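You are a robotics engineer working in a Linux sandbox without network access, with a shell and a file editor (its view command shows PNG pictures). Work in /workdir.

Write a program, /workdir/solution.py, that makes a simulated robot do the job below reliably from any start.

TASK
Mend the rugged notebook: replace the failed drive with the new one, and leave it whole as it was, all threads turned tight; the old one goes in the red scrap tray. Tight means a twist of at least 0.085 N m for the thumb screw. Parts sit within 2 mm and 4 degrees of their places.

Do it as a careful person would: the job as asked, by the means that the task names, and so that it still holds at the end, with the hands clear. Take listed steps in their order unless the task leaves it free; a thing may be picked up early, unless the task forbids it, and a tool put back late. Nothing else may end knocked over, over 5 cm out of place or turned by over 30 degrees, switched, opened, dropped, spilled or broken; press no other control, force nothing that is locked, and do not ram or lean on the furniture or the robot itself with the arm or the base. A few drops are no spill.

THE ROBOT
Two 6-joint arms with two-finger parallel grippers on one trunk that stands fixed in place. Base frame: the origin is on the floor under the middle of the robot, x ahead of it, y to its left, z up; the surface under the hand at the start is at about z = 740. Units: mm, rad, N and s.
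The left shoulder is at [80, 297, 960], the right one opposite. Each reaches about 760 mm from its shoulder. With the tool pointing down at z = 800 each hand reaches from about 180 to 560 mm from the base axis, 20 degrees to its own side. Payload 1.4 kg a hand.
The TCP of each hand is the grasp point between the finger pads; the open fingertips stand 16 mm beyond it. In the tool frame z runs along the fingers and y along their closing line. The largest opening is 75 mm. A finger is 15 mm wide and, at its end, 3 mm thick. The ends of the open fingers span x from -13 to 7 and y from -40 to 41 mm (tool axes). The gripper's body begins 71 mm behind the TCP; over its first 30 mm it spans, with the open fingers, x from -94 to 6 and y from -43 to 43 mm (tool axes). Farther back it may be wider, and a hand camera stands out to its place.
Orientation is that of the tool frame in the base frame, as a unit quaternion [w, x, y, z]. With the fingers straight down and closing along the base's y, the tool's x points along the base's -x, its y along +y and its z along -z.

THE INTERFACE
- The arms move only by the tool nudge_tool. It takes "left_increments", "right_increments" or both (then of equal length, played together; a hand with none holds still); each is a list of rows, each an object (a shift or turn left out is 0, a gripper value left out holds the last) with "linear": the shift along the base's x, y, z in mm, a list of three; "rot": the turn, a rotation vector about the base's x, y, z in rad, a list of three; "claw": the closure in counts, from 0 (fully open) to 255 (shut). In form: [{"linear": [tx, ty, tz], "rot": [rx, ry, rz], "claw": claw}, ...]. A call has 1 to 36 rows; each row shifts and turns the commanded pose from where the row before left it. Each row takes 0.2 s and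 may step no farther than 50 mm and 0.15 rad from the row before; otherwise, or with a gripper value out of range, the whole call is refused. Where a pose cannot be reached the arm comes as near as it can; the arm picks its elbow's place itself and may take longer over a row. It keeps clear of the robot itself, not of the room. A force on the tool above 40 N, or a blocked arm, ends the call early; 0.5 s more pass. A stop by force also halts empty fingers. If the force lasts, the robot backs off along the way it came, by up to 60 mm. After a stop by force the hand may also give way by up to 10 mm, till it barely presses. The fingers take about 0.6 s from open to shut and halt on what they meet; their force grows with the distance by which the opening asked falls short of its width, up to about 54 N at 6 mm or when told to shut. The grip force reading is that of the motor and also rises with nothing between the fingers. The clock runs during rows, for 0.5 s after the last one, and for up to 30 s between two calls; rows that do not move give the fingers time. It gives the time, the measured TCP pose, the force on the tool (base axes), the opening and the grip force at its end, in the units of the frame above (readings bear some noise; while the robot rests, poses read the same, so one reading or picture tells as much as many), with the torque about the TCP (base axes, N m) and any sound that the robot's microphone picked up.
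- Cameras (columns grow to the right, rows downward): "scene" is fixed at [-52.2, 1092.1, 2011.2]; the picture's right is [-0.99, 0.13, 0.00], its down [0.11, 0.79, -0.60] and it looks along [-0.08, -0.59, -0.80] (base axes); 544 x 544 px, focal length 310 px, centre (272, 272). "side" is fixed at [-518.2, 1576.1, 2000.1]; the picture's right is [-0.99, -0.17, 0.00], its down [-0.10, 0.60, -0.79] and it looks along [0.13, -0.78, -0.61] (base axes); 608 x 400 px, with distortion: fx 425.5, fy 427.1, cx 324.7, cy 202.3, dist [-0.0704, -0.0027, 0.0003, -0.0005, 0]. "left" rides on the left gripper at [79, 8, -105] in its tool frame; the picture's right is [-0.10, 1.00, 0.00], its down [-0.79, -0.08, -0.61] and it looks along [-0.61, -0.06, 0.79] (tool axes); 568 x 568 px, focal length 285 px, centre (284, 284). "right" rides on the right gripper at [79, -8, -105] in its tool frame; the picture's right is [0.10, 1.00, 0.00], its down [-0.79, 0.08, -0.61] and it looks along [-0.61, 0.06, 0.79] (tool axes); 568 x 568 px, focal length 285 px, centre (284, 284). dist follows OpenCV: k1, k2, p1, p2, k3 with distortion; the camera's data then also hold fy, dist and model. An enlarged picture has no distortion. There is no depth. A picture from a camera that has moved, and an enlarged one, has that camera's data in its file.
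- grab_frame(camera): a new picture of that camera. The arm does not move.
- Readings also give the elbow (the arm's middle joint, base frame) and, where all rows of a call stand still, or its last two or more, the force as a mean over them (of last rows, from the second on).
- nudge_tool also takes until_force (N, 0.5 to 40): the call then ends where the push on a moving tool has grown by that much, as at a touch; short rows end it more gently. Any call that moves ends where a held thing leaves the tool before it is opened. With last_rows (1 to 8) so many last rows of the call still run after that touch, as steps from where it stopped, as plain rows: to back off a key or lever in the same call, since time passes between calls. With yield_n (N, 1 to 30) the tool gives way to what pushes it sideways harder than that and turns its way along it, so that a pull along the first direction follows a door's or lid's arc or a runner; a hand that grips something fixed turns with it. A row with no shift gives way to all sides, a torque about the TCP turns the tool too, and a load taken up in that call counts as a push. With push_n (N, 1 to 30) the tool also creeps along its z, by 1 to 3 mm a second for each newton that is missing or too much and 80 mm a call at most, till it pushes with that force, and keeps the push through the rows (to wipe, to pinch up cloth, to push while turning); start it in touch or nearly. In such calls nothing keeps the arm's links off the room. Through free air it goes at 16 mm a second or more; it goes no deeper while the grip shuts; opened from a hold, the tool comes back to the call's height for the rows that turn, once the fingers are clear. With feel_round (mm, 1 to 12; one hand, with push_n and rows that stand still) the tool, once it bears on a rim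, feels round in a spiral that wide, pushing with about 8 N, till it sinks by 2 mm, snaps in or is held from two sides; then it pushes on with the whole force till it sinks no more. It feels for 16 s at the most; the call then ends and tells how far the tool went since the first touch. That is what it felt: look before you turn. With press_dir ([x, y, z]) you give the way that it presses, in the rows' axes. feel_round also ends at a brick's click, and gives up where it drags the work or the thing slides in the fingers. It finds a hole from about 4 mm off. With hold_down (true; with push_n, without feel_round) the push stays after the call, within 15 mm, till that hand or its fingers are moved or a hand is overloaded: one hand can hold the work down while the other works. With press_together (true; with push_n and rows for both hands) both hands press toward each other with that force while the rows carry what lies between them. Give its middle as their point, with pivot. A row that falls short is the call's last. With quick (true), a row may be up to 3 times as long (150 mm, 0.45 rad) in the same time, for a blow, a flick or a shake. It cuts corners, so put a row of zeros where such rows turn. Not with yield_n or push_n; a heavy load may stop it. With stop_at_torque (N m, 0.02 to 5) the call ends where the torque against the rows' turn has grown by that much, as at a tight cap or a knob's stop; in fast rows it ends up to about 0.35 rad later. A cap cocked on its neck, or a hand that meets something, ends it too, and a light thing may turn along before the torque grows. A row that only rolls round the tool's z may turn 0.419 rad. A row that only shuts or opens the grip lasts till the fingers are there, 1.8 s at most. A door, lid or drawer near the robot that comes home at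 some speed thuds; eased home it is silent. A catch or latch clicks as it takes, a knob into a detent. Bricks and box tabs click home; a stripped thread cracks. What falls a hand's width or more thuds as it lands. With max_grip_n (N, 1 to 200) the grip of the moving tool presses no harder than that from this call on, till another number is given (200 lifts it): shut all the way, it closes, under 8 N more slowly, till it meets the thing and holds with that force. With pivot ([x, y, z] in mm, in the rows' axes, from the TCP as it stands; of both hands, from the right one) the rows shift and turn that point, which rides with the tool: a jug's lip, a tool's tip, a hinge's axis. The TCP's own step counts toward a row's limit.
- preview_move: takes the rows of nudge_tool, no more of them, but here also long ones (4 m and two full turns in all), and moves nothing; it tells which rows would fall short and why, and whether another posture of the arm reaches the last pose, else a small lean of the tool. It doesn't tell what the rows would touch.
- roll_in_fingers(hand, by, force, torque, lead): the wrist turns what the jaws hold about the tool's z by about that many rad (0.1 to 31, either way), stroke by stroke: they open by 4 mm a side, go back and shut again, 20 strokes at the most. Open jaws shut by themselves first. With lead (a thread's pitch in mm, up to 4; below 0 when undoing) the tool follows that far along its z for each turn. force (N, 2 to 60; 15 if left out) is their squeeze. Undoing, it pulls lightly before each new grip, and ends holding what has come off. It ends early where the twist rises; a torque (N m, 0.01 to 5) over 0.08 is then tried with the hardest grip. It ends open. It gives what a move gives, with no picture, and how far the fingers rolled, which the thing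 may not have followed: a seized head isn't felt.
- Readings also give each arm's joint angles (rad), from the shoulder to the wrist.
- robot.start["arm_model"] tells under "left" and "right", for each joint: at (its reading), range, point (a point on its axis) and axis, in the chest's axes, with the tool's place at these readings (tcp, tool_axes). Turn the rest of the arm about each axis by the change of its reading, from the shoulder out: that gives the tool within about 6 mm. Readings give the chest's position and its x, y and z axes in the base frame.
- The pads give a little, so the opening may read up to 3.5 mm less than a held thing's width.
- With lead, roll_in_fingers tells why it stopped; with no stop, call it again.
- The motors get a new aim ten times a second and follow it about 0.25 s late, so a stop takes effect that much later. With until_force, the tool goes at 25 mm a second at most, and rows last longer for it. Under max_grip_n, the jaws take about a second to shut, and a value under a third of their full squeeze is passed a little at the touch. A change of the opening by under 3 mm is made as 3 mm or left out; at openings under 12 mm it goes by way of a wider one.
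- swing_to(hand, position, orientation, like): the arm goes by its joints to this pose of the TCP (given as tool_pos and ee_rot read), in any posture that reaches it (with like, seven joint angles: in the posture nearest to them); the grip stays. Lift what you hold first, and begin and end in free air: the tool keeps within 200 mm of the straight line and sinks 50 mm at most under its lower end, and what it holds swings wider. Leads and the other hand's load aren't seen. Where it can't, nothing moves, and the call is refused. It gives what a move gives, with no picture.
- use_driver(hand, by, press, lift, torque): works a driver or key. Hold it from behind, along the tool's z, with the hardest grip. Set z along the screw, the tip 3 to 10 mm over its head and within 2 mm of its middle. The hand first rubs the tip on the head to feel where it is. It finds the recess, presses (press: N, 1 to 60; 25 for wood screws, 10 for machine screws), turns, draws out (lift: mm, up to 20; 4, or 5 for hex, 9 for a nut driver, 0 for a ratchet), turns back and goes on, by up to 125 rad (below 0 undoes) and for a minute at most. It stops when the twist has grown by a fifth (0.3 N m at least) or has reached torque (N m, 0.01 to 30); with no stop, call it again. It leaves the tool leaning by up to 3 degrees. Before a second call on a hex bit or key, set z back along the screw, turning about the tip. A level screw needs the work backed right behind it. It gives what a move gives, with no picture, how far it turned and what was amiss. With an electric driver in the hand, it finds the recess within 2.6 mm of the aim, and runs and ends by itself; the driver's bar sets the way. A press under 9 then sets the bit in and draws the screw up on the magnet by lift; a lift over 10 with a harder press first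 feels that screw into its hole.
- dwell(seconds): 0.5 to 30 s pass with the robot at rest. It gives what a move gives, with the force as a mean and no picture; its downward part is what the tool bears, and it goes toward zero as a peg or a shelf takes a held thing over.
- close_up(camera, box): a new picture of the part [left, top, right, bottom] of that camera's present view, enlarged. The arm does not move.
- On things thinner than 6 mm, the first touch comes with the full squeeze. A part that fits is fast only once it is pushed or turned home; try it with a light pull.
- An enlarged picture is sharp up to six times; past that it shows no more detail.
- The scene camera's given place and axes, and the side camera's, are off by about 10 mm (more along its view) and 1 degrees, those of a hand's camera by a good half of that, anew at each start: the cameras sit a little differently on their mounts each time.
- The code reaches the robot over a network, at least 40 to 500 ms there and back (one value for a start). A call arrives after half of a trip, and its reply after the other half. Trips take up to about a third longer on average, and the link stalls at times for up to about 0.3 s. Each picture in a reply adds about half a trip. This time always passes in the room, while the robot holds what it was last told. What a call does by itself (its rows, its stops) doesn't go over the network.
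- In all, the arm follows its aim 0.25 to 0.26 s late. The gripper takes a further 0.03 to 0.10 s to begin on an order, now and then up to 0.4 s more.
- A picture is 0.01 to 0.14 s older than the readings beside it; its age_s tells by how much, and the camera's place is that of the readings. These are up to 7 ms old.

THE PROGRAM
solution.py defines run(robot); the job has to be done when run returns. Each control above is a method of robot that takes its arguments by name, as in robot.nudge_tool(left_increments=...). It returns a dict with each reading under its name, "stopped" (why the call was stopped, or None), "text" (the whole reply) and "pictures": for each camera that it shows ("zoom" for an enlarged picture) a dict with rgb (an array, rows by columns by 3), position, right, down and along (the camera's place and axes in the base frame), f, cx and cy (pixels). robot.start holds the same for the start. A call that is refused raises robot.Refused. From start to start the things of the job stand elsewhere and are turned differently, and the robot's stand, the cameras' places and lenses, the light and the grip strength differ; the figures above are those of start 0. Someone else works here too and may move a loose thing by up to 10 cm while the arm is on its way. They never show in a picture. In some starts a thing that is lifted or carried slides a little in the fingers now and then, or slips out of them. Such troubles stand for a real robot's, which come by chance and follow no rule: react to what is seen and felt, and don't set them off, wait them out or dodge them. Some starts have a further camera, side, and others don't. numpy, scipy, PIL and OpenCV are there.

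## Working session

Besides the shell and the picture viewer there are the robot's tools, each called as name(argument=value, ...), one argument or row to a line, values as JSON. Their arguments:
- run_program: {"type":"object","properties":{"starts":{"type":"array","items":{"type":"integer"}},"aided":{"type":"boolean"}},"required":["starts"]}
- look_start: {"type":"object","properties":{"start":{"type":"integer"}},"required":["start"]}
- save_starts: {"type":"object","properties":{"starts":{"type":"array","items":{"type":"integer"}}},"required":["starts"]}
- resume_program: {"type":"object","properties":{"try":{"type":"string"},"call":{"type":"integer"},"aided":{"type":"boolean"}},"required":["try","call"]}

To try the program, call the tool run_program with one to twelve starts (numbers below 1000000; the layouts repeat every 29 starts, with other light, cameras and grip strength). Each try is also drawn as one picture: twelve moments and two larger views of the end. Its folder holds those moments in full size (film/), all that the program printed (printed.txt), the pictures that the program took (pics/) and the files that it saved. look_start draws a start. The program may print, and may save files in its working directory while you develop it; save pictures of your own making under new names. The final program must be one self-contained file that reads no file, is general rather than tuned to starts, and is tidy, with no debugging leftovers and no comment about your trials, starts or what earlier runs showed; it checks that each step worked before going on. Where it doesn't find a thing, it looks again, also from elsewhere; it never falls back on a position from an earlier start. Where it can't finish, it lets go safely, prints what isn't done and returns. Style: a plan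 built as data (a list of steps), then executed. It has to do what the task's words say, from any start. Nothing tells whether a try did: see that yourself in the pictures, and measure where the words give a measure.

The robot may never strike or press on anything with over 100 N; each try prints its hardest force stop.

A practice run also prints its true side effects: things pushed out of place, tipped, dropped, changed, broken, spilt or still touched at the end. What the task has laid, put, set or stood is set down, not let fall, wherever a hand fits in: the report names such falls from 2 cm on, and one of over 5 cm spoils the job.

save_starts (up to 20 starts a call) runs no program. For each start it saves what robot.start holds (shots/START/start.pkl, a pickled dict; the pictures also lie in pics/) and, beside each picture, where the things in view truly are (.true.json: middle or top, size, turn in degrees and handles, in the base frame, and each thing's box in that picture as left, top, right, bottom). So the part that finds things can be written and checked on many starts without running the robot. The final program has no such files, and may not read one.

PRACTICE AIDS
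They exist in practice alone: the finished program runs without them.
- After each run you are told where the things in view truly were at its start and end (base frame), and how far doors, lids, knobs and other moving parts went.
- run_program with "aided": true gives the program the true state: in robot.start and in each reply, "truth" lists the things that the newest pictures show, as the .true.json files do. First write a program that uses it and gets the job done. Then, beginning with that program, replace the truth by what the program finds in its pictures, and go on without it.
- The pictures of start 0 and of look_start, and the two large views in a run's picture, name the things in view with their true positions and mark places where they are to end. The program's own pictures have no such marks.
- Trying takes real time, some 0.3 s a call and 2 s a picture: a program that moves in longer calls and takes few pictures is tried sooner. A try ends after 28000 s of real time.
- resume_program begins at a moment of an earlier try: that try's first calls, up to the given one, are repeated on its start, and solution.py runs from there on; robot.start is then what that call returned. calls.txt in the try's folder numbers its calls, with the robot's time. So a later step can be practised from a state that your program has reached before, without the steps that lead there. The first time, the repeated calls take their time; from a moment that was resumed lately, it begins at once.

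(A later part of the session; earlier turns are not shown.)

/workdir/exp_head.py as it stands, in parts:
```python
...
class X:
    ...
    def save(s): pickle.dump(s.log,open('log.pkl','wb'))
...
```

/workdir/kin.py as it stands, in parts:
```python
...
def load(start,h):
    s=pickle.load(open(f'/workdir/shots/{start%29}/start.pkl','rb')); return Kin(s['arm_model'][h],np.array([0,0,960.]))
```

run_program(
  starts=[3001,3002,3003,3004,3005,3006,3007,3008,3009,3010,3011,3012],
)

```text
start 3001: the program ran to its end; ended at 2223 s after 800 calls; force stops 0; side effects: none; picture: runs/062_start3001/film.png
truly, at the start (base frame, mm): service cover middle [461.0, 165.0, 789.0], turned -90.0 degrees; drive middle [293.0, -130.0, 750.0], turned 171.0 degrees; clip-in battery middle [373.0, 165.0, 782.0], turned -90.0 degrees; thumb screw middle [511.0, 253.0, 786.0], turned -90.0 degrees; thumb screw middle [511.0, 77.0, 786.0], turned -90.0 degrees; red scrap tray top [568.0, -120.0, 744.0], turned -101.0 degrees; screw block middle [410.0, -100.0, 748.0], turned -90.0 degrees; white precision screwdriver middle [280.0, 695.0, 747.0], turned -178.0 degrees; blue precision screwdriver middle [322.0, 695.0, 747.0], turned 4.0 degrees; red precision screwdriver middle [372.0, 695.0, 747.0], turned 4.0 degrees; cooler clip middle [329.0, -365.0, 762.0], turned -90.0 degrees; red scrap tray middle [568.0, -120.0, 752.0], turned -101.0 degrees; steel thumb nut middle [281.0, -365.0, 757.0], turned 90.0 degrees; yellow precision screwdriver middle [421.0, 695.0, 747.0], turned 2.0 degrees; rugged notebook middle [435.0, 165.0, 771.0], turned -90.0 degrees; green precision screwdriver middle [269.0, 830.0, 747.0], turned -5.0 degrees
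truly, at the end (base frame, mm): service cover middle [460.0, 165.0, 789.0], turned -90.0 degrees; drive middle [460.0, 105.0, 771.0], turned -90.0 degrees; clip-in battery middle [372.0, 165.0, 783.0], turned -90.0 degrees; thumb screw middle [511.0, 77.0, 786.0], turned 159.0 degrees; failed drive middle [558.0, -133.0, 754.0], turned -101.0 degrees; red scrap tray top [568.0, -120.0, 744.0], turned -101.0 degrees; cooler clip middle [329.0, -410.0, 762.0], turned -90.0 degrees; steel thumb nut middle [281.0, -411.0, 757.0], turned 90.0 degrees; beeper middle [329.0, -455.0, 754.0], turned -90.0 degrees; steel thumb nut middle [281.0, -457.0, 757.0], turned 90.0 degrees; cooler clip middle [329.0, -365.0, 762.0], turned -90.0 degrees; steel thumb nut middle [281.0, -365.0, 757.0], turned 90.0 degrees; parts block middle [305.0, -435.0, 746.0], turned -90.0 degrees; steel thumb nut middle [281.0, -503.0, 757.0], turned 90.0 degrees; processor pad middle [300.0, -585.0, 746.0], turned -90.0 degrees; mainboard middle [485.0, -445.0, 769.0], turned -90.0 degrees
The notebook is mended.

start 3002: the program ran to its end; ended at 2289 s after 930 calls; force stops 0; side effects: none; picture: runs/062_start3002/film.png
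truly, at the start (base frame, mm): service cover middle [511.0, 215.0, 789.0], turned -90.0 degrees; drive middle [348.0, -54.0, 750.0], turned -130.0 degrees; clip-in battery middle [423.0, 215.0, 782.0], turned -90.0 degrees; thumb screw middle [561.0, 303.0, 786.0], turned -90.0 degrees; red scrap tray top [577.0, -106.0, 744.0], turned -86.0 degrees; screw block middle [460.0, -50.0, 748.0], turned -90.0 degrees; steel thumb nut middle [331.0, -315.0, 757.0], turned 90.0 degrees; cooler clip middle [379.0, -315.0, 762.0], turned -90.0 degrees; steel thumb nut middle [331.0, -361.0, 757.0], turned 90.0 degrees; white precision screwdriver middle [330.0, 745.0, 747.0], turned -178.0 degrees; cooler clip middle [379.0, -360.0, 762.0], turned -90.0 degrees; red scrap tray middle [577.0, -106.0, 752.0], turned -86.0 degrees; blue precision screwdriver middle [372.0, 745.0, 747.0], turned 4.0 degrees; parts block middle [355.0, -385.0, 746.0], turned -90.0 degrees; rugged notebook middle [485.0, 215.0, 771.0], turned -90.0 degrees; red precision screwdriver middle [422.0, 745.0, 747.0], turned 4.0 degrees
truly, at the end (base frame, mm): service cover middle [511.0, 216.0, 789.0], turned -90.0 degrees; drive middle [511.0, 155.0, 771.0], turned -90.0 degrees; clip-in battery middle [423.0, 215.0, 783.0], turned -90.0 degrees; thumb screw middle [561.0, 127.0, 786.0], turned -138.0 degrees; failed drive middle [564.0, -121.0, 754.0], turned -87.0 degrees; red scrap tray top [577.0, -106.0, 744.0], turned -86.0 degrees; steel thumb nut middle [331.0, -407.0, 757.0], turned 90.0 degrees; steel thumb nut middle [331.0, -453.0, 757.0], turned 90.0 degrees; steel thumb nut middle [331.0, -361.0, 757.0], turned 90.0 degrees; beeper middle [379.0, -405.0, 754.0], turned -90.0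 degrees; cooler clip middle [379.0, -360.0, 762.0], turned -90.0 degrees; parts block middle [355.0, -385.0, 746.0], turned -90.0 degrees; steel thumb nut middle [331.0, -315.0, 757.0], turned 90.0 degrees; cooler clip middle [379.0, -315.0, 762.0], turned -90.0 degrees; processor pad middle [350.0, -535.0, 746.0], turned -90.0 degrees; finned cooler middle [340.0, -650.0, 758.0], turned -86.0 degrees
stopped in row 11 (left hand): the held thing left the tool; the commanded pose is now the measured one
stopped in row 7 (left hand): the held thing left the tool; the commanded pose is now the measured one
stopped in row 14 (left hand): the held thing left the tool; the commanded pose is now the measured one
The notebook is mended.

start 3003: the program ran to its end; ended at 2207 s after 912 calls; force stops 0; side effects: none; picture: runs/062_start3003/film.png
truly, at the start (base frame, mm): service cover middle [511.0, 115.0, 789.0], turned -90.0 degrees; drive middle [377.0, -146.0, 750.0], turned -95.0 degrees; clip-in battery middle [423.0, 115.0, 782.0], turned -90.0 degrees; thumb screw middle [561.0, 203.0, 786.0], turned -90.0 degrees; red scrap tray top [599.0, -180.0, 744.0], turned -88.0 degrees; rugged notebook middle [485.0, 115.0, 771.0], turned -90.0 degrees; screw block middle [460.0, -150.0, 748.0], turned -90.0 degrees; steel thumb nut middle [331.0, -415.0, 757.0], turned 90.0 degrees; cooler clip middle [379.0, -415.0, 762.0], turned -90.0 degrees; red scrap tray middle [599.0, -180.0, 752.0], turned -88.0 degrees; cooler clip middle [379.0, -460.0, 762.0], turned -90.0 degrees; notebook leaflet middle [738.0, 120.0, 873.0], turned -91.0 degrees; parts block middle [355.0, -485.0, 746.0], turned -90.0 degrees; steel thumb nut middle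 [331.0, -507.0, 757.0], turned 90.0 degrees
truly, at the end (base frame, mm): service cover middle [511.0, 115.0, 789.0], turned -90.0 degrees; drive middle [511.0, 55.0, 771.0], turned -90.0 degrees; clip-in battery middle [423.0, 115.0, 782.0], turned -90.0 degrees; thumb screw middle [561.0, 27.0, 786.0], turned 133.0 degrees; failed drive middle [589.0, -195.0, 754.0], turned -88.0 degrees; red scrap tray top [599.0, -180.0, 744.0], turned -88.0 degrees; steel thumb nut middle [331.0, -415.0, 757.0], turned 90.0 degrees; cooler clip middle [379.0, -415.0, 762.0], turned -90.0 degrees; steel thumb nut middle [331.0, -461.0, 757.0], turned 90.0 degrees; cooler clip middle [379.0, -460.0, 762.0], turned -90.0 degrees; steel thumb nut middle [331.0, -507.0, 757.0], turned 90.0 degrees; parts block middle [355.0, -485.0, 746.0], turned -90.0 degrees; beeper middle [379.0, -505.0, 754.0], turned -90.0 degrees; steel thumb nut middle [331.0, -553.0, 757.0], turned 90.0 degrees; white precision screwdriver middle [330.0, 645.0, 747.0], turned -178.0 degrees; blue precision screwdriver middle [372.0, 645.0, 747.0], turned 4.0 degrees
The notebook is mended.

start 3004: the program ran to its end; ended at 2223 s after 929 calls; force stops 0; side effects: none; picture: runs/062_start3004/film.png
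truly, at the start (base frame, mm): service cover middle [561.0, 215.0, 789.0], turned -90.0 degrees; drive middle [395.0, -127.0, 750.0], turned -45.0 degrees; clip-in battery middle [473.0, 215.0, 782.0], turned -90.0 degrees; red scrap tray top [668.0, -93.0, 744.0], turned -88.0 degrees; screw block middle [510.0, -50.0, 748.0], turned -90.0 degrees; white precision screwdriver middle [380.0, 745.0, 747.0], turned -178.0 degrees; steel thumb nut middle [381.0, -315.0, 757.0], turned 90.0 degrees; cooler clip middle [429.0, -315.0, 762.0], turned -90.0 degrees; blue precision screwdriver middle [422.0, 745.0, 747.0], turned 4.0 degrees; steel thumb nut middle [381.0, -361.0, 757.0], turned 90.0 degrees; red precision screwdriver middle [472.0, 745.0, 747.0], turned 4.0 degrees; cooler clip middle [429.0, -360.0, 762.0], turned -90.0 degrees; parts block middle [405.0, -385.0, 746.0], turned -90.0 degrees; steel thumb nut middle [381.0, -407.0, 757.0], turned 90.0 degrees; yellow precision screwdriver middle [521.0, 745.0, 747.0], turned 2.0 degrees; beeper middle [429.0, -405.0, 754.0], turned -90.0 degrees
truly, at the end (base frame, mm): service cover middle [561.0, 216.0, 789.0], turned -90.0 degrees; drive middle [561.0, 156.0, 771.0], turned -90.0 degrees; clip-in battery middle [473.0, 215.0, 782.0], turned -90.0 degrees; thumb screw middle [611.0, 128.0, 786.0], turned 171.0 degrees; failed drive middle [655.0, -110.0, 754.0], turned -88.0 degrees; red scrap tray top [668.0, -93.0, 744.0], turned -88.0 degrees; steel thumb nut middle [381.0, -407.0, 757.0], turned 90.0 degrees; steel thumb nut middle [381.0, -453.0, 757.0], turned 90.0 degrees; steel thumb nut middle [381.0, -361.0, 757.0], turned 90.0 degrees; beeper middle [429.0, -405.0, 754.0], turned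 -90.0 degrees; cooler clip middle [429.0, -360.0, 762.0], turned -90.0 degrees; parts block middle [405.0, -385.0, 746.0], turned -90.0 degrees; steel thumb nut middle [381.0, -315.0, 757.0], turned 90.0 degrees; cooler clip middle [429.0, -315.0, 762.0], turned -90.0 degrees; processor pad middle [400.0, -535.0, 746.0], turned -90.0 degrees; finned cooler middle [390.0, -650.0, 758.0], turned -86.0 degrees
The notebook is mended.

start 3005: the program ran to its end; ended at 1977 s after 818 calls; force stops 0; side effects: none; picture: runs/062_start3005/film.png
truly, at the start (base frame, mm): service cover middle [461.0, 165.0, 789.0], turned -90.0 degrees; drive middle [301.0, -135.0, 750.0], turned 11.0 degrees; clip-in battery middle [373.0, 165.0, 782.0], turned -90.0 degrees; thumb screw middle [511.0, 253.0, 786.0], turned -90.0 degrees; thumb screw middle [511.0, 77.0, 786.0], turned -90.0 degrees; red scrap tray top [516.0, -148.0, 744.0], turned -93.0 degrees; rugged notebook middle [435.0, 165.0, 771.0], turned -90.0 degrees; screw block middle [410.0, -100.0, 748.0], turned -90.0 degrees; red scrap tray middle [516.0, -148.0, 752.0], turned -93.0 degrees; notebook leaflet middle [690.0, 168.0, 873.0], turned -90.0 degrees; steel thumb nut middle [281.0, -365.0, 757.0], turned 90.0 degrees; cooler clip middle [329.0, -365.0, 762.0], turned -90.0 degrees; steel thumb nut middle [281.0, -411.0, 757.0], turned 90.0 degrees; cooler clip middle [329.0, -410.0, 762.0], turned -90.0 degrees
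truly, at the end (base frame, mm): service cover middle [460.0, 166.0, 789.0], turned -90.0 degrees; drive middle [460.0, 105.0, 771.0], turned -90.0 degrees; clip-in battery middle [372.0, 165.0, 782.0], turned -90.0 degrees; thumb screw middle [510.0, 77.0, 786.0], turned -177.0 degrees; failed drive middle [500.0, -161.0, 754.0], turned -93.0 degrees; red scrap tray top [516.0, -148.0, 744.0], turned -93.0 degrees; cooler clip middle [329.0, -410.0, 762.0], turned -90.0 degrees; steel thumb nut middle [281.0, -411.0, 757.0], turned 90.0 degrees; steel thumb nut middle [281.0, -457.0, 757.0], turned 90.0 degrees; cooler clip middle [329.0, -365.0, 762.0], turned -90.0 degrees; steel thumb nut middle [281.0, -365.0, 757.0], turned 90.0 degrees; beeper middle [329.0, -455.0, 754.0], turned -90.0 degrees; parts block middle [305.0, -435.0, 746.0], turned -90.0 degrees; steel thumb nut middle [281.0, -503.0, 757.0], turned 90.0 degrees; processor pad middle [300.0, -585.0, 746.0], turned -90.0 degrees; mainboard middle [485.0, -445.0, 769.0], turned -90.0 degrees
The notebook is mended.

start 3006: the program ran to its end; ended at 2310 s after 1014 calls; force stops 0; side effects: none; picture: runs/062_start3006/film.png
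truly, at the start (base frame, mm): service cover middle [511.0, 115.0, 789.0], turned -90.0 degrees; drive middle [329.0, -221.0, 750.0], turned 6.0 degrees; clip-in battery middle [423.0, 115.0, 782.0], turned -90.0 degrees; thumb screw middle [561.0, 203.0, 786.0], turned -90.0 degrees; thumb screw middle [561.0, 27.0, 786.0], turned -90.0 degrees; red scrap tray top [560.0, -173.0, 744.0], turned -89.0 degrees; screw block middle [460.0, -150.0, 748.0], turned -90.0 degrees; white precision screwdriver middle [330.0, 645.0, 747.0], turned -178.0 degrees; blue precision screwdriver middle [372.0, 645.0, 747.0], turned 4.0 degrees; cooler clip middle [379.0, -415.0, 762.0], turned -90.0 degrees; steel thumb nut middle [331.0, -415.0, 757.0], turned 90.0 degrees; red scrap tray middle [560.0, -173.0, 752.0], turned -89.0 degrees; red precision screwdriver middle [422.0, 645.0, 747.0], turned 4.0 degrees; cooler clip middle [379.0, -460.0, 762.0], turned -90.0 degrees; steel thumb nut middle [331.0, -461.0, 757.0], turned 90.0 degrees; yellow precision screwdriver middle [471.0, 645.0, 747.0], turned 2.0 degrees
truly, at the end (base frame, mm): service cover middle [511.0, 115.0, 789.0], turned -90.0 degrees; drive middle [511.0, 55.0, 771.0], turned -90.0 degrees; clip-in battery middle [423.0, 115.0, 783.0], turned -90.0 degrees; thumb screw middle [561.0, 27.0, 786.0], turned 127.0 degrees; failed drive middle [560.0, -173.0, 754.0], turned 92.0 degrees; red scrap tray top [560.0, -173.0, 744.0], turned -89.0 degrees; cooler clip middle [379.0, -415.0, 762.0], turned -90.0 degrees; steel thumb nut middle [331.0, -415.0, 757.0], turned 90.0 degrees; cooler clip middle [379.0, -460.0, 762.0], turned -90.0 degrees; steel thumb nut middle [331.0, -461.0, 757.0], turned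 90.0 degrees; steel thumb nut middle [331.0, -507.0, 757.0], turned 90.0 degrees; parts block middle [355.0, -485.0, 746.0], turned -90.0 degrees; beeper middle [379.0, -505.0, 754.0], turned -90.0 degrees; steel thumb nut middle [331.0, -553.0, 757.0], turned 90.0 degrees; white precision screwdriver middle [330.0, 645.0, 747.0], turned -178.0 degrees; blue precision screwdriver middle [372.0, 645.0, 747.0], turned 4.0 degrees
the battery hasn't snapped home
the battery hasn't snapped home
The notebook is mended.

start 3007: the program ran to its end; ended at 2404 s after 988 calls; force stops 0; side effects: none; picture: runs/062_start3007/film.png
truly, at the start (base frame, mm): service cover middle [511.0, 115.0, 789.0], turned -90.0 degrees; drive middle [352.0, -198.0, 750.0], turned 106.0 degrees; clip-in battery middle [423.0, 115.0, 782.0], turned -90.0 degrees; thumb screw middle [561.0, 203.0, 786.0], turned -90.0 degrees; thumb screw middle [561.0, 27.0, 786.0], turned -90.0 degrees; red scrap tray top [624.0, -175.0, 744.0], turned -76.0 degrees; white precision screwdriver middle [330.0, 645.0, 747.0], turned -178.0 degrees; blue precision screwdriver middle [372.0, 645.0, 747.0], turned 4.0 degrees; screw block middle [460.0, -150.0, 748.0], turned -90.0 degrees; red precision screwdriver middle [422.0, 645.0, 747.0], turned 4.0 degrees; yellow precision screwdriver middle [471.0, 645.0, 747.0], turned 2.0 degrees; steel thumb nut middle [331.0, -415.0, 757.0], turned 90.0 degrees; cooler clip middle [379.0, -415.0, 762.0], turned -90.0 degrees; green precision screwdriver middle [319.0, 780.0, 747.0], turned -5.0 degrees; orange precision screwdriver middle [378.0, 780.0, 747.0], turned 177.0 degrees; steel thumb nut middle [331.0, -461.0, 757.0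], turned 90.0 degrees
truly, at the end (base frame, mm): service cover middle [511.0, 116.0, 789.0], turned -90.0 degrees; drive middle [511.0, 55.0, 771.0], turned -90.0 degrees; clip-in battery middle [422.0, 115.0, 782.0], turned -90.0 degrees; thumb screw middle [561.0, 28.0, 786.0], turned 136.0 degrees; failed drive middle [624.0, -176.0, 754.0], turned -76.0 degrees; red scrap tray top [624.0, -175.0, 744.0], turned -76.0 degrees; steel thumb nut middle [331.0, -415.0, 757.0], turned 90.0 degrees; cooler clip middle [379.0, -415.0, 762.0], turned -90.0 degrees; steel thumb nut middle [331.0, -461.0, 757.0], turned 90.0 degrees; cooler clip middle [379.0, -460.0, 762.0], turned -90.0 degrees; steel thumb nut middle [331.0, -507.0, 757.0], turned 90.0 degrees; parts block middle [355.0, -485.0, 746.0], turned -90.0 degrees; beeper middle [379.0, -505.0, 754.0], turned -90.0 degrees; steel thumb nut middle [331.0, -553.0, 757.0], turned 90.0 degrees; white precision screwdriver middle [330.0, 645.0, 747.0], turned -178.0 degrees; mainboard middle [535.0, -495.0, 769.0], turned -90.0 degrees
I don't see the left screw where it should be
I don't see the left screw where it should be
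The notebook is mended.

start 3008: the program ran to its end; ended at 2126 s after 903 calls; force stops 0; side effects: none; picture: runs/062_start3008/film.png
truly, at the start (base frame, mm): service cover middle [511.0, 115.0, 789.0], turned -90.0 degrees; drive middle [326.0, -132.0, 750.0], turned 58.0 degrees; clip-in battery middle [423.0, 115.0, 782.0], turned -90.0 degrees; thumb screw middle [561.0, 203.0, 786.0], turned -90.0 degrees; red scrap tray top [575.0, -196.0, 744.0], turned -107.0 degrees; rugged notebook middle [485.0, 115.0, 771.0], turned -90.0 degrees; screw block middle [460.0, -150.0, 748.0], turned -90.0 degrees; steel thumb nut middle [331.0, -415.0, 757.0], turned 90.0 degrees; cooler clip middle [379.0, -415.0, 762.0], turned -90.0 degrees; red scrap tray middle [575.0, -196.0, 752.0], turned -107.0 degrees; notebook leaflet middle [737.0, 131.0, 873.0], turned -90.0 degrees; parts block middle [355.0, -485.0, 746.0], turned -90.0 degrees
truly, at the end (base frame, mm): service cover middle [511.0, 116.0, 789.0], turned -90.0 degrees; drive middle [510.0, 55.0, 771.0], turned -90.0 degrees; clip-in battery middle [422.0, 115.0, 782.0], turned -90.0 degrees; thumb screw middle [560.0, 28.0, 786.0], turned 160.0 degrees; failed drive middle [575.0, -197.0, 754.0], turned -107.0 degrees; red scrap tray top [575.0, -196.0, 744.0], turned -107.0 degrees; steel thumb nut middle [331.0, -415.0, 757.0], turned 90.0 degrees; steel thumb nut middle [331.0, -461.0, 757.0], turned 90.0 degrees; cooler clip middle [379.0, -415.0, 762.0], turned -90.0 degrees; cooler clip middle [379.0, -460.0, 762.0], turned -90.0 degrees; steel thumb nut middle [331.0, -507.0, 757.0], turned 90.0 degrees; parts block middle [355.0, -485.0, 746.0], turned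 -90.0 degrees; beeper middle [379.0, -505.0, 754.0], turned -90.0 degrees; steel thumb nut middle [331.0, -553.0, 757.0], turned 90.0 degrees; white precision screwdriver middle [330.0, 645.0, 747.0], turned -178.0 degrees; processor pad middle [350.0, -635.0, 746.0], turned -90.0 degrees
The notebook is mended.

start 3009: the program ran to its end; ended at 2263 s after 825 calls; force stops 0; side effects: none; picture: runs/062_start3009/film.png
truly, at the start (base frame, mm): service cover middle [461.0, 165.0, 789.0], turned -90.0 degrees; drive middle [302.0, -78.0, 750.0], turned -25.0 degrees; clip-in battery middle [373.0, 165.0, 782.0], turned -90.0 degrees; thumb screw middle [511.0, 253.0, 786.0], turned -90.0 degrees; red scrap tray top [560.0, -120.0, 744.0], turned -93.0 degrees; rugged notebook middle [435.0, 165.0, 771.0], turned -90.0 degrees; screw block middle [410.0, -100.0, 748.0], turned -90.0 degrees; steel thumb nut middle [281.0, -365.0, 757.0], turned 90.0 degrees; red scrap tray middle [560.0, -120.0, 752.0], turned -93.0 degrees; cooler clip middle [329.0, -365.0, 762.0], turned -90.0 degrees; notebook leaflet middle [676.0, 188.0, 873.0], turned -91.0 degrees; steel thumb nut middle [281.0, -411.0, 757.0], turned 90.0 degrees; cooler clip middle [329.0, -410.0, 762.0], turned -90.0 degrees; parts block middle [305.0, -435.0, 746.0], turned -90.0 degrees; steel thumb nut middle [281.0, -457.0, 757.0], turned 90.0 degrees
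truly, at the end (base frame, mm): service cover middle [461.0, 164.0, 789.0], turned -90.0 degrees; drive middle [461.0, 105.0, 771.0], turned -90.0 degrees; clip-in battery middle [373.0, 165.0, 782.0], turned -90.0 degrees; thumb screw middle [511.0, 77.0, 786.0], turned -116.0 degrees; failed drive middle [544.0, -132.0, 754.0], turned -92.0 degrees; red scrap tray top [560.0, -120.0, 744.0], turned -93.0 degrees; cooler clip middle [329.0, -410.0, 762.0], turned -90.0 degrees; cooler clip middle [329.0, -365.0, 762.0], turned -90.0 degrees; steel thumb nut middle [281.0, -411.0, 757.0], turned 90.0 degrees; beeper middle [329.0, -455.0, 754.0], turned -90.0 degrees; steel thumb nut middle [281.0, -457.0, 757.0], turned 90.0 degrees; steel thumb nut middle [281.0, -365.0, 757.0], turned 90.0 degrees; parts block middle [305.0, -435.0, 746.0], turned -90.0 degrees; steel thumb nut middle [281.0, -503.0, 757.0], turned 90.0 degrees; mainboard middle [485.0, -445.0, 769.0], turned -90.0 degrees; processor pad middle [300.0, -585.0, 746.0], turned -90.0 degrees
The notebook is mended.

start 3010: the program ran to its end; ended at 2081 s after 858 calls; force stops 0; side effects: none; picture: runs/062_start3010/film.png
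truly, at the start (base frame, mm): service cover middle [461.0, 165.0, 789.0], turned -90.0 degrees; drive middle [306.0, -73.0, 750.0], turned 133.0 degrees; clip-in battery middle [373.0, 165.0, 782.0], turned -90.0 degrees; thumb screw middle [511.0, 253.0, 786.0], turned -90.0 degrees; thumb screw middle [511.0, 77.0, 786.0], turned -90.0 degrees; red scrap tray top [567.0, -140.0, 744.0], turned -89.0 degrees; rugged notebook middle [435.0, 165.0, 771.0], turned -90.0 degrees; screw block middle [410.0, -100.0, 748.0], turned -90.0 degrees; steel thumb nut middle [281.0, -365.0, 757.0], turned 90.0 degrees; cooler clip middle [329.0, -365.0, 762.0], turned -90.0 degrees; red scrap tray middle [567.0, -140.0, 752.0], turned -89.0 degrees; notebook leaflet middle [684.0, 165.0, 873.0], turned -90.0 degrees; parts block middle [305.0, -435.0, 746.0], turned -90.0 degrees
truly, at the end (base frame, mm): service cover middle [460.0, 166.0, 789.0], turned -90.0 degrees; drive middle [460.0, 105.0, 771.0], turned -90.0 degrees; clip-in battery middle [372.0, 165.0, 782.0], turned -90.0 degrees; thumb screw middle [510.0, 77.0, 786.0], turned -177.0 degrees; failed drive middle [552.0, -154.0, 754.0], turned -90.0 degrees; red scrap tray top [567.0, -140.0, 744.0], turned -89.0 degrees; cooler clip middle [329.0, -410.0, 762.0], turned -90.0 degrees; steel thumb nut middle [281.0, -411.0, 757.0], turned 90.0 degrees; cooler clip middle [329.0, -365.0, 762.0], turned -90.0 degrees; beeper middle [329.0, -455.0, 754.0], turned -90.0 degrees; steel thumb nut middle [281.0, -457.0, 757.0], turned 90.0 degrees; steel thumb nut middle [281.0, -365.0, 757.0], turned 90.0 degrees; parts block middle [305.0, -435.0, 746.0], turned -90.0 degrees; steel thumb nut middle [281.0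, -503.0, 757.0], turned 90.0 degrees; processor pad middle [300.0, -585.0, 746.0], turned -90.0 degrees; mainboard middle [485.0, -445.0, 769.0], turned -90.0 degrees
The notebook is mended.

start 3011: the program ran to its end; ended at 2209 s after 893 calls; force stops 0; side effects: none; picture: runs/062_start3011/film.png
truly, at the start (base frame, mm): service cover middle [511.0, 115.0, 789.0], turned -90.0 degrees; drive middle [364.0, -168.0, 750.0], turned 123.0 degrees; clip-in battery middle [423.0, 115.0, 782.0], turned -90.0 degrees; thumb screw middle [561.0, 203.0, 786.0], turned -90.0 degrees; thumb screw middle [561.0, 27.0, 786.0], turned -90.0 degrees; red scrap tray top [565.0, -175.0, 744.0], turned -96.0 degrees; rugged notebook middle [485.0, 115.0, 771.0], turned -90.0 degrees; screw block middle [460.0, -150.0, 748.0], turned -90.0 degrees; steel thumb nut middle [331.0, -415.0, 757.0], turned 90.0 degrees; cooler clip middle [379.0, -415.0, 762.0], turned -90.0 degrees; red scrap tray middle [565.0, -175.0, 752.0], turned -96.0 degrees; steel thumb nut middle [331.0, -461.0, 757.0], turned 90.0 degrees; cooler clip middle [379.0, -460.0, 762.0], turned -90.0 degrees; parts block middle [355.0, -485.0, 746.0], turned -90.0 degrees; steel thumb nut middle [331.0, -507.0, 757.0], turned 90.0 degrees; beeper middle [379.0, -505.0, 754.0], turned -90.0 degrees
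truly, at the end (base frame, mm): service cover middle [511.0, 116.0, 789.0], turned -90.0 degrees; drive middle [511.0, 56.0, 771.0], turned -90.0 degrees; clip-in battery middle [423.0, 115.0, 782.0], turned -90.0 degrees; thumb screw middle [561.0, 28.0, 786.0], turned 165.0 degrees; failed drive middle [553.0, -187.0, 754.0], turned -96.0 degrees; red scrap tray top [565.0, -175.0, 744.0], turned -96.0 degrees; steel thumb nut middle [331.0, -415.0, 757.0], turned 90.0 degrees; cooler clip middle [379.0, -415.0, 762.0], turned -90.0 degrees; steel thumb nut middle [331.0, -461.0, 757.0], turned 90.0 degrees; cooler clip middle [379.0, -460.0, 762.0], turned -90.0 degrees; steel thumb nut middle [331.0, -507.0, 757.0], turned 90.0 degrees; parts block middle [355.0, -485.0, 746.0], turned -90.0 degrees; beeper middle [379.0, -505.0, 754.0], turned -90.0 degrees; steel thumb nut middle [331.0, -553.0, 757.0], turned 90.0 degrees; white precision screwdriver middle [330.0, 645.0, 747.0], turned -178.0 degrees; blue precision screwdriver middle [372.0, 645.0, 747.0], turned 4.0 degrees
The notebook is mended.

start 3012: the program ran to its end; ended at 2467 s after 1058 calls; force stops 0; side effects: none; picture: runs/062_start3012/film.png
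truly, at the start (base frame, mm): service cover middle [511.0, 115.0, 789.0], turned -90.0 degrees; drive middle [360.0, -158.0, 750.0], turned -99.0 degrees; clip-in battery middle [423.0, 115.0, 782.0], turned -90.0 degrees; thumb screw middle [561.0, 27.0, 786.0], turned -90.0 degrees; red scrap tray top [565.0, -200.0, 744.0], turned -98.0 degrees; white precision screwdriver middle [330.0, 645.0, 747.0], turned -178.0 degrees; blue precision screwdriver middle [372.0, 645.0, 747.0], turned 4.0 degrees; red precision screwdriver middle [422.0, 645.0, 747.0], turned 4.0 degrees; screw block middle [460.0, -150.0, 748.0], turned -90.0 degrees; yellow precision screwdriver middle [471.0, 645.0, 747.0], turned 2.0 degrees; green precision screwdriver middle [319.0, 780.0, 747.0], turned -5.0 degrees; orange precision screwdriver middle [378.0, 780.0, 747.0], turned 177.0 degrees; black precision screwdriver middle [419.0, 780.0, 747.0], turned -5.0 degrees; rugged notebook middle [485.0, 115.0, 771.0], turned -90.0 degrees; steel thumb nut middle [331.0, -415.0, 757.0], turned 90.0 degrees; cooler clip middle [379.0, -415.0, 762.0], turned -90.0 degrees
truly, at the end (base frame, mm): service cover middle [511.0, 116.0, 789.0], turned -90.0 degrees; drive middle [510.0, 55.0, 771.0], turned -90.0 degrees; clip-in battery middle [422.0, 115.0, 782.0], turned -90.0 degrees; thumb screw middle [560.0, 27.0, 786.0], turned 75.0 degrees; failed drive middle [564.0, -200.0, 754.0], turned -99.0 degrees; red scrap tray top [565.0, -200.0, 744.0], turned -98.0 degrees; steel thumb nut middle [331.0, -415.0, 757.0], turned 90.0 degrees; cooler clip middle [379.0, -415.0, 762.0], turned -90.0 degrees; steel thumb nut middle [331.0, -461.0, 757.0], turned 90.0 degrees; cooler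 clip middle [379.0, -460.0, 762.0], turned -90.0 degrees; steel thumb nut middle [331.0, -507.0, 757.0], turned 90.0 degrees; parts block middle [355.0, -485.0, 746.0], turned -90.0 degrees; beeper middle [379.0, -505.0, 754.0], turned -90.0 degrees; steel thumb nut middle [331.0, -553.0, 757.0], turned 90.0 degrees; white precision screwdriver middle [330.0, 645.0, 747.0], turned -178.0 degrees; blue precision screwdriver middle [372.0, 645.0, 747.0], turned 4.0 degrees
stopped in row 11 (right hand): the held thing left the tool; the commanded pose is now the measured one
the cover doesn't sit right
The notebook is mended.
```

```bash
cd /workdir; cmp solution.py runs/062_start3001/solution.py && echo same; ls runs/062_start3006 runs/062_start3006/film; head -3 runs/062_start3006/calls.txt | cut -c1-250; grep -n -i "left the tool" runs/062_start3002/calls.txt runs/062_start3012/calls.txt | cut -c1-200; grep -c -i "crack" runs/062_*/calls.txt | tr '\n' ' '
```

```text
same
runs/062_start3006:
calls.txt
film
film.png
pics
printed.txt
solution.py

runs/062_start3006/film:
00_0s.png
01_62s.png
02_116s.png
03_201s.png
04_324s.png
05_512s.png
06_840s.png
07_1039s.png
08_1292s.png
09_1598s.png
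10_1964s.png
11_2310s.png
1 3.6 s nudge_tool
2 5.7 s nudge_tool
3 5.8 s close_up
runs/062_start3001/calls.txt:0 runs/062_start3002/calls.txt:0 runs/062_start3003/calls.txt:0 runs/062_start3004/calls.txt:0 runs/062_start3005/calls.txt:0 runs/062_start3006/calls.txt:0 runs/062_start3007/calls.txt:0 runs/062_start3008/calls.txt:0 runs/062_start3009/calls.txt:0 runs/062_start3010/calls.txt:0 runs/062_start3011/calls.txt:0 runs/062_start3012/calls.txt:0 
```

View /workdir/runs/062_start3006/film.png

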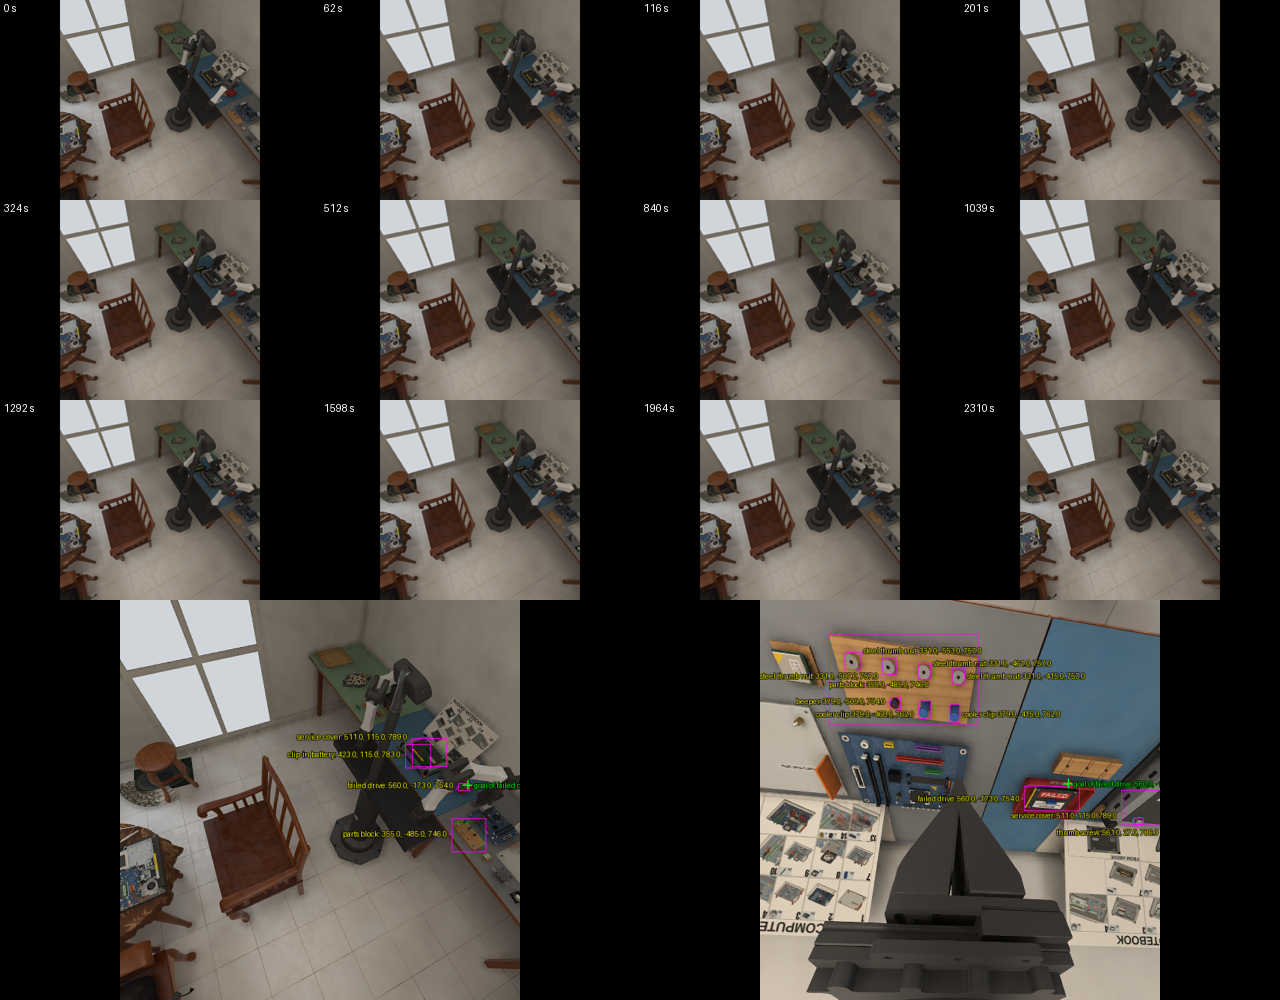

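```bash
cd /workdir && cat > ends.py <<'E'
import glob,sys,os
from PIL import Image,ImageDraw
ds=sorted(glob.glob(f'runs/{sys.argv[1]}_*')); k=int(sys.argv[2]); W,H=400,260
out=Image.new('RGB',(W*4,H*((len(ds)+3)//4)))
for i,d in enumerate(ds):
    f=sorted(glob.glob(d+'/pics/*.png'),key=lambda f:int(os.path.basename(f).split('_')[0]))[k]
    im=Image.open(f).convert('RGB').rotate(180).crop((0,200,568,568)).resize((W,H),Image.LANCZOS); ImageDraw.Draw(im).text((4,H-14),d[-4:],fill='yellow')
    out.paste(im,(i%4*W,i//4*H))
out.save('/tmp/a.png')
E
python ends.py 062 -1; grep -h "pressed\|snapped" runs/06[01]_*/notes.txt | awk '{print $2,$3,$NF=="snap"||$NF~/snap/}' | sort | uniq -c
```

```text
      1 battery hasn't 0
     28 pressed 16 0
     20 pressed 16 1
      3 pressed 24 0
     22 pressed 24 1
      1 pressed 31 0
      1 pressed 31 1
```

View /tmp/a.png

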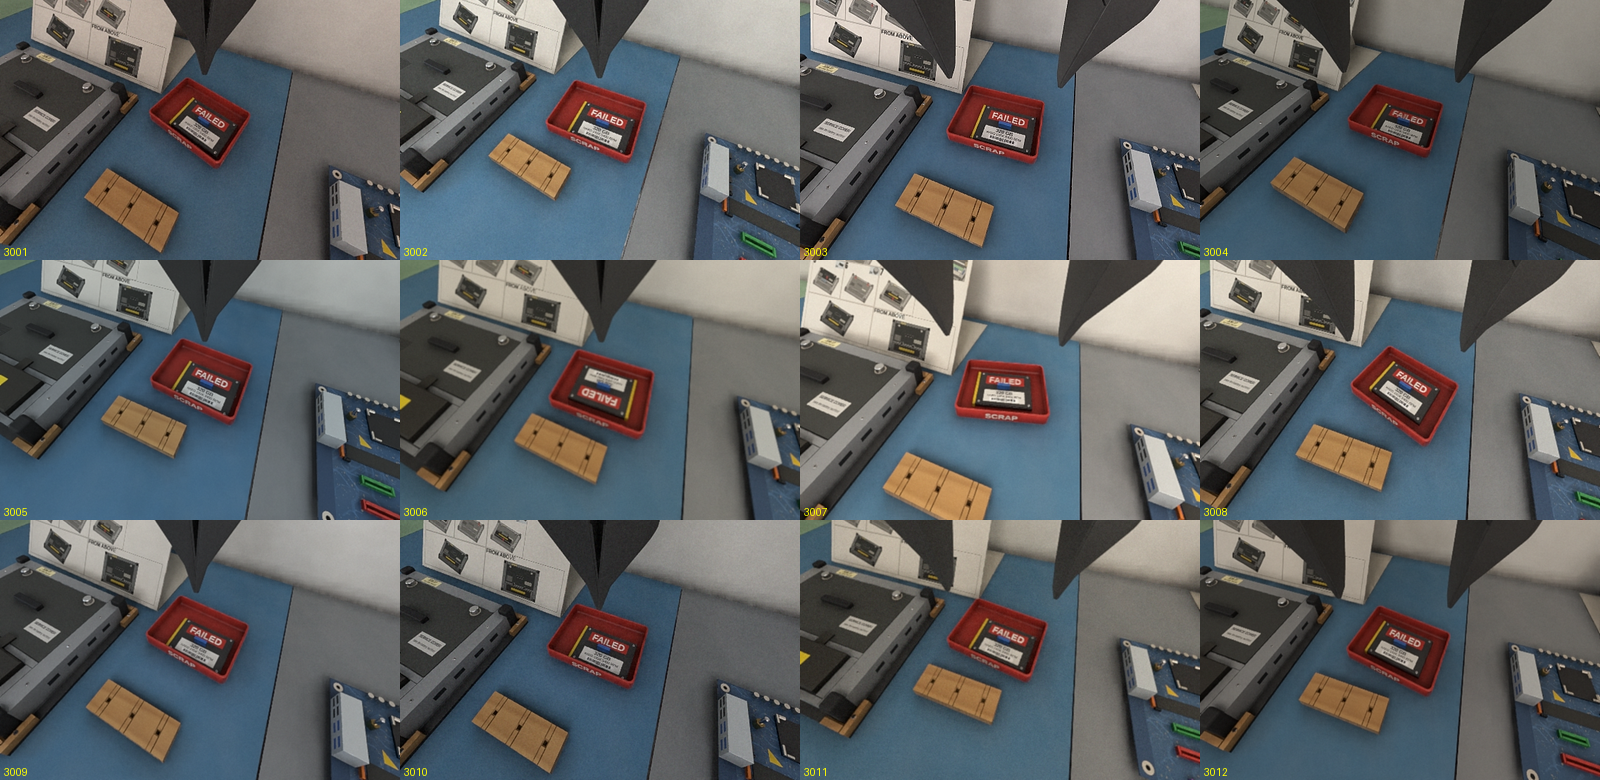

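```bash
cd /workdir && cat > ends2.py <<'E'
import glob,sys,os,json,numpy as np
from PIL import Image,ImageDraw
NB={(535,215):(0,4,17),(435,165):(1,5,6,7,8,10,14,18,22,23,26,27),(485,115):(2,9,12,16,19,20,21,24,25,28),(485,165):(3,),(485,215):(11,15),(385,215):(13,)}
ds=sorted(glob.glob(f'runs/{sys.argv[1]}_*')); W,H=330,220
out=Image.new('RGB',(W*4,H*((len(ds)+3)//4)))
for i,d in enumerate(ds):
    s=int(d.split('start')[1]); nb=next(k for k,v in NB.items() if s%29 in v); P=np.array([nb[0]+76,nb[1]+88,790])
    fs=sorted(glob.glob(d+'/pics/*_left.png'),key=lambda f:int(os.path.basename(f).split('_')[0]))
    for back,f in enumerate(fs[::-1]):
        c=json.load(open(f[:-4]+'.json')); v=P-c['position']; z=v@c['along']; u=c['cx']+c['f']*(v@c['right'])/z; w=c['cy']+c['f']*(v@c['down'])/z
        if z>0 and 45<u<525 and 45<w<285: break
    im=Image.open(f).convert('RGB').crop((int(u-90),int(w-60),int(u+90),int(w+60))).rotate(180).resize((W,H),Image.LANCZOS); ImageDraw.Draw(im).text((4,H-14),f'{s} -{back}',fill='yellow')
    out.paste(im,(i%4*W,i//4*H))
out.save('/tmp/a.png')
E
python ends2.py 062
```

```text
(no output)
```

View /tmp/a.png

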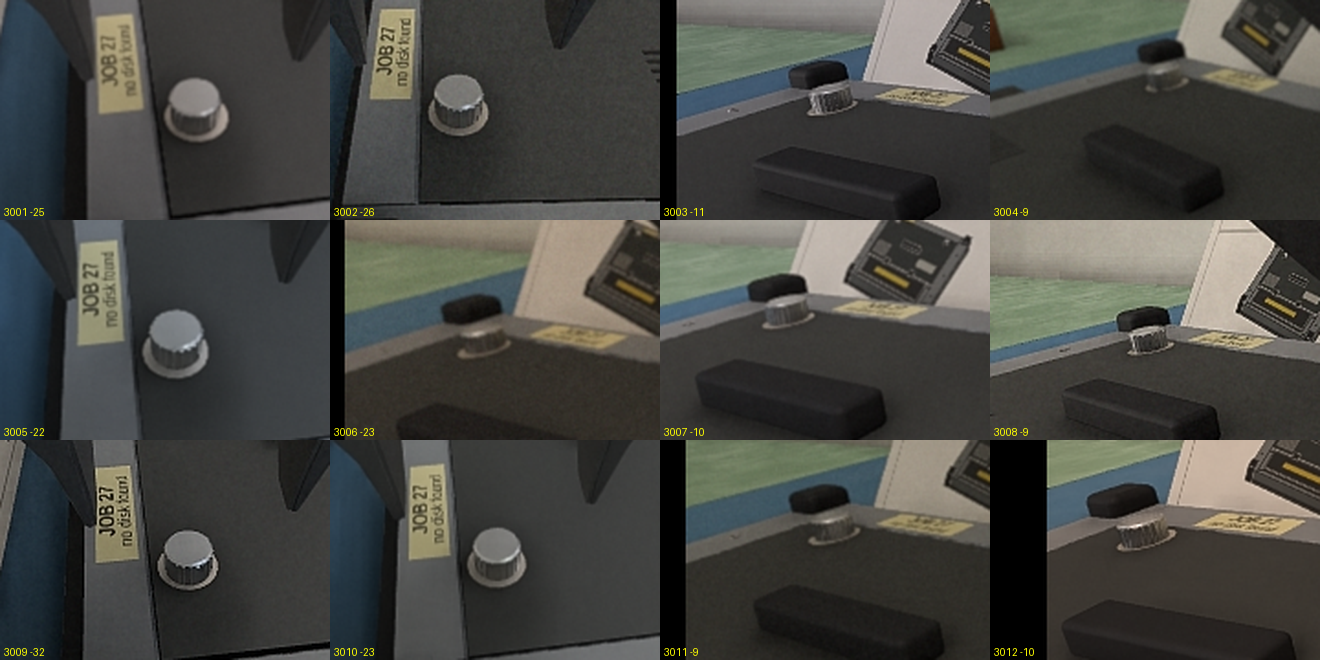

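```bash
cd /workdir && wc -l solution.py && cmp solution.py runs/062_*/solution.py && echo same; ls runs | tail -5; sed -n 1,60p solution.py
```

```text
1585 solution.py
062_start3008
062_start3009
062_start3010
062_start3011
062_start3012
"""Replaces the failed drive of the rugged notebook.

PLAN, at the end, lists the steps. The arms' readings are some millimetres and degrees off, so every step is guided
by the hand cameras: models of the things are fitted to each picture, and one filter keeps track both of where the
things lie and of how far the readings are off. A step that fails its checks is tried anew after a fresh look.
"""
import re
from functools import cached_property
from itertools import islice, product, takewhile
from typing import NamedTuple

import cv2
import numpy as np
from numpy.linalg import inv, norm
from scipy import fft
from scipy.linalg import block_diag
from scipy.ndimage import map_coordinates
from scipy.optimize import least_squares
from scipy.spatial.transform import Rotation


# ---------------------------------------------------------------- poses (4 x 4 matrices; mm and rad)

def pose(position=(0, 0, 0), turn=(0, 0, 0)):
    T = np.eye(4)
    T[:3, :3] = cv2.Rodrigues(np.array(turn, float))[0]
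    T[:3, 3] = position
    return T


def placed(x, y, z, yaw=0.0):
    return pose((x, y, z), (0, 0, yaw))


def yaw_of(T):
    return np.arctan2(T[1, 0] - T[0, 1], T[0, 0] + T[1, 1])


def apply(T, points):
    return np.asarray(points, float) @ T[:3, :3].T + T[:3, 3]


def gap(A, B):
    """The shift and the turn, in the base's axes, that lead from pose B to pose A."""
    return np.r_[A[:3, 3] - B[:3, 3], Rotation.from_matrix(A[:3, :3] @ B[:3, :3].T).as_rotvec()]


def moved(T, step):
    """Pose T shifted, and turned about its own origin, in the base's axes."""
    step = np.r_[step, np.zeros(6 - len(step))]
    return pose(T[:3, 3] + step[:3], step[3:]) @ pose(-T[:3, 3]) @ T


def raised(T, height):
    return moved(T, (0, 0, height))


def stepped(T, step):
    """Pose T shifted and turned in its own axes."""
    return T @ pose(step[:3], step[3:])cmp: invalid --ignore-initial value ‘runs/062_start3002/solution.py’
cmp: Try 'cmp --help' for more information.
```

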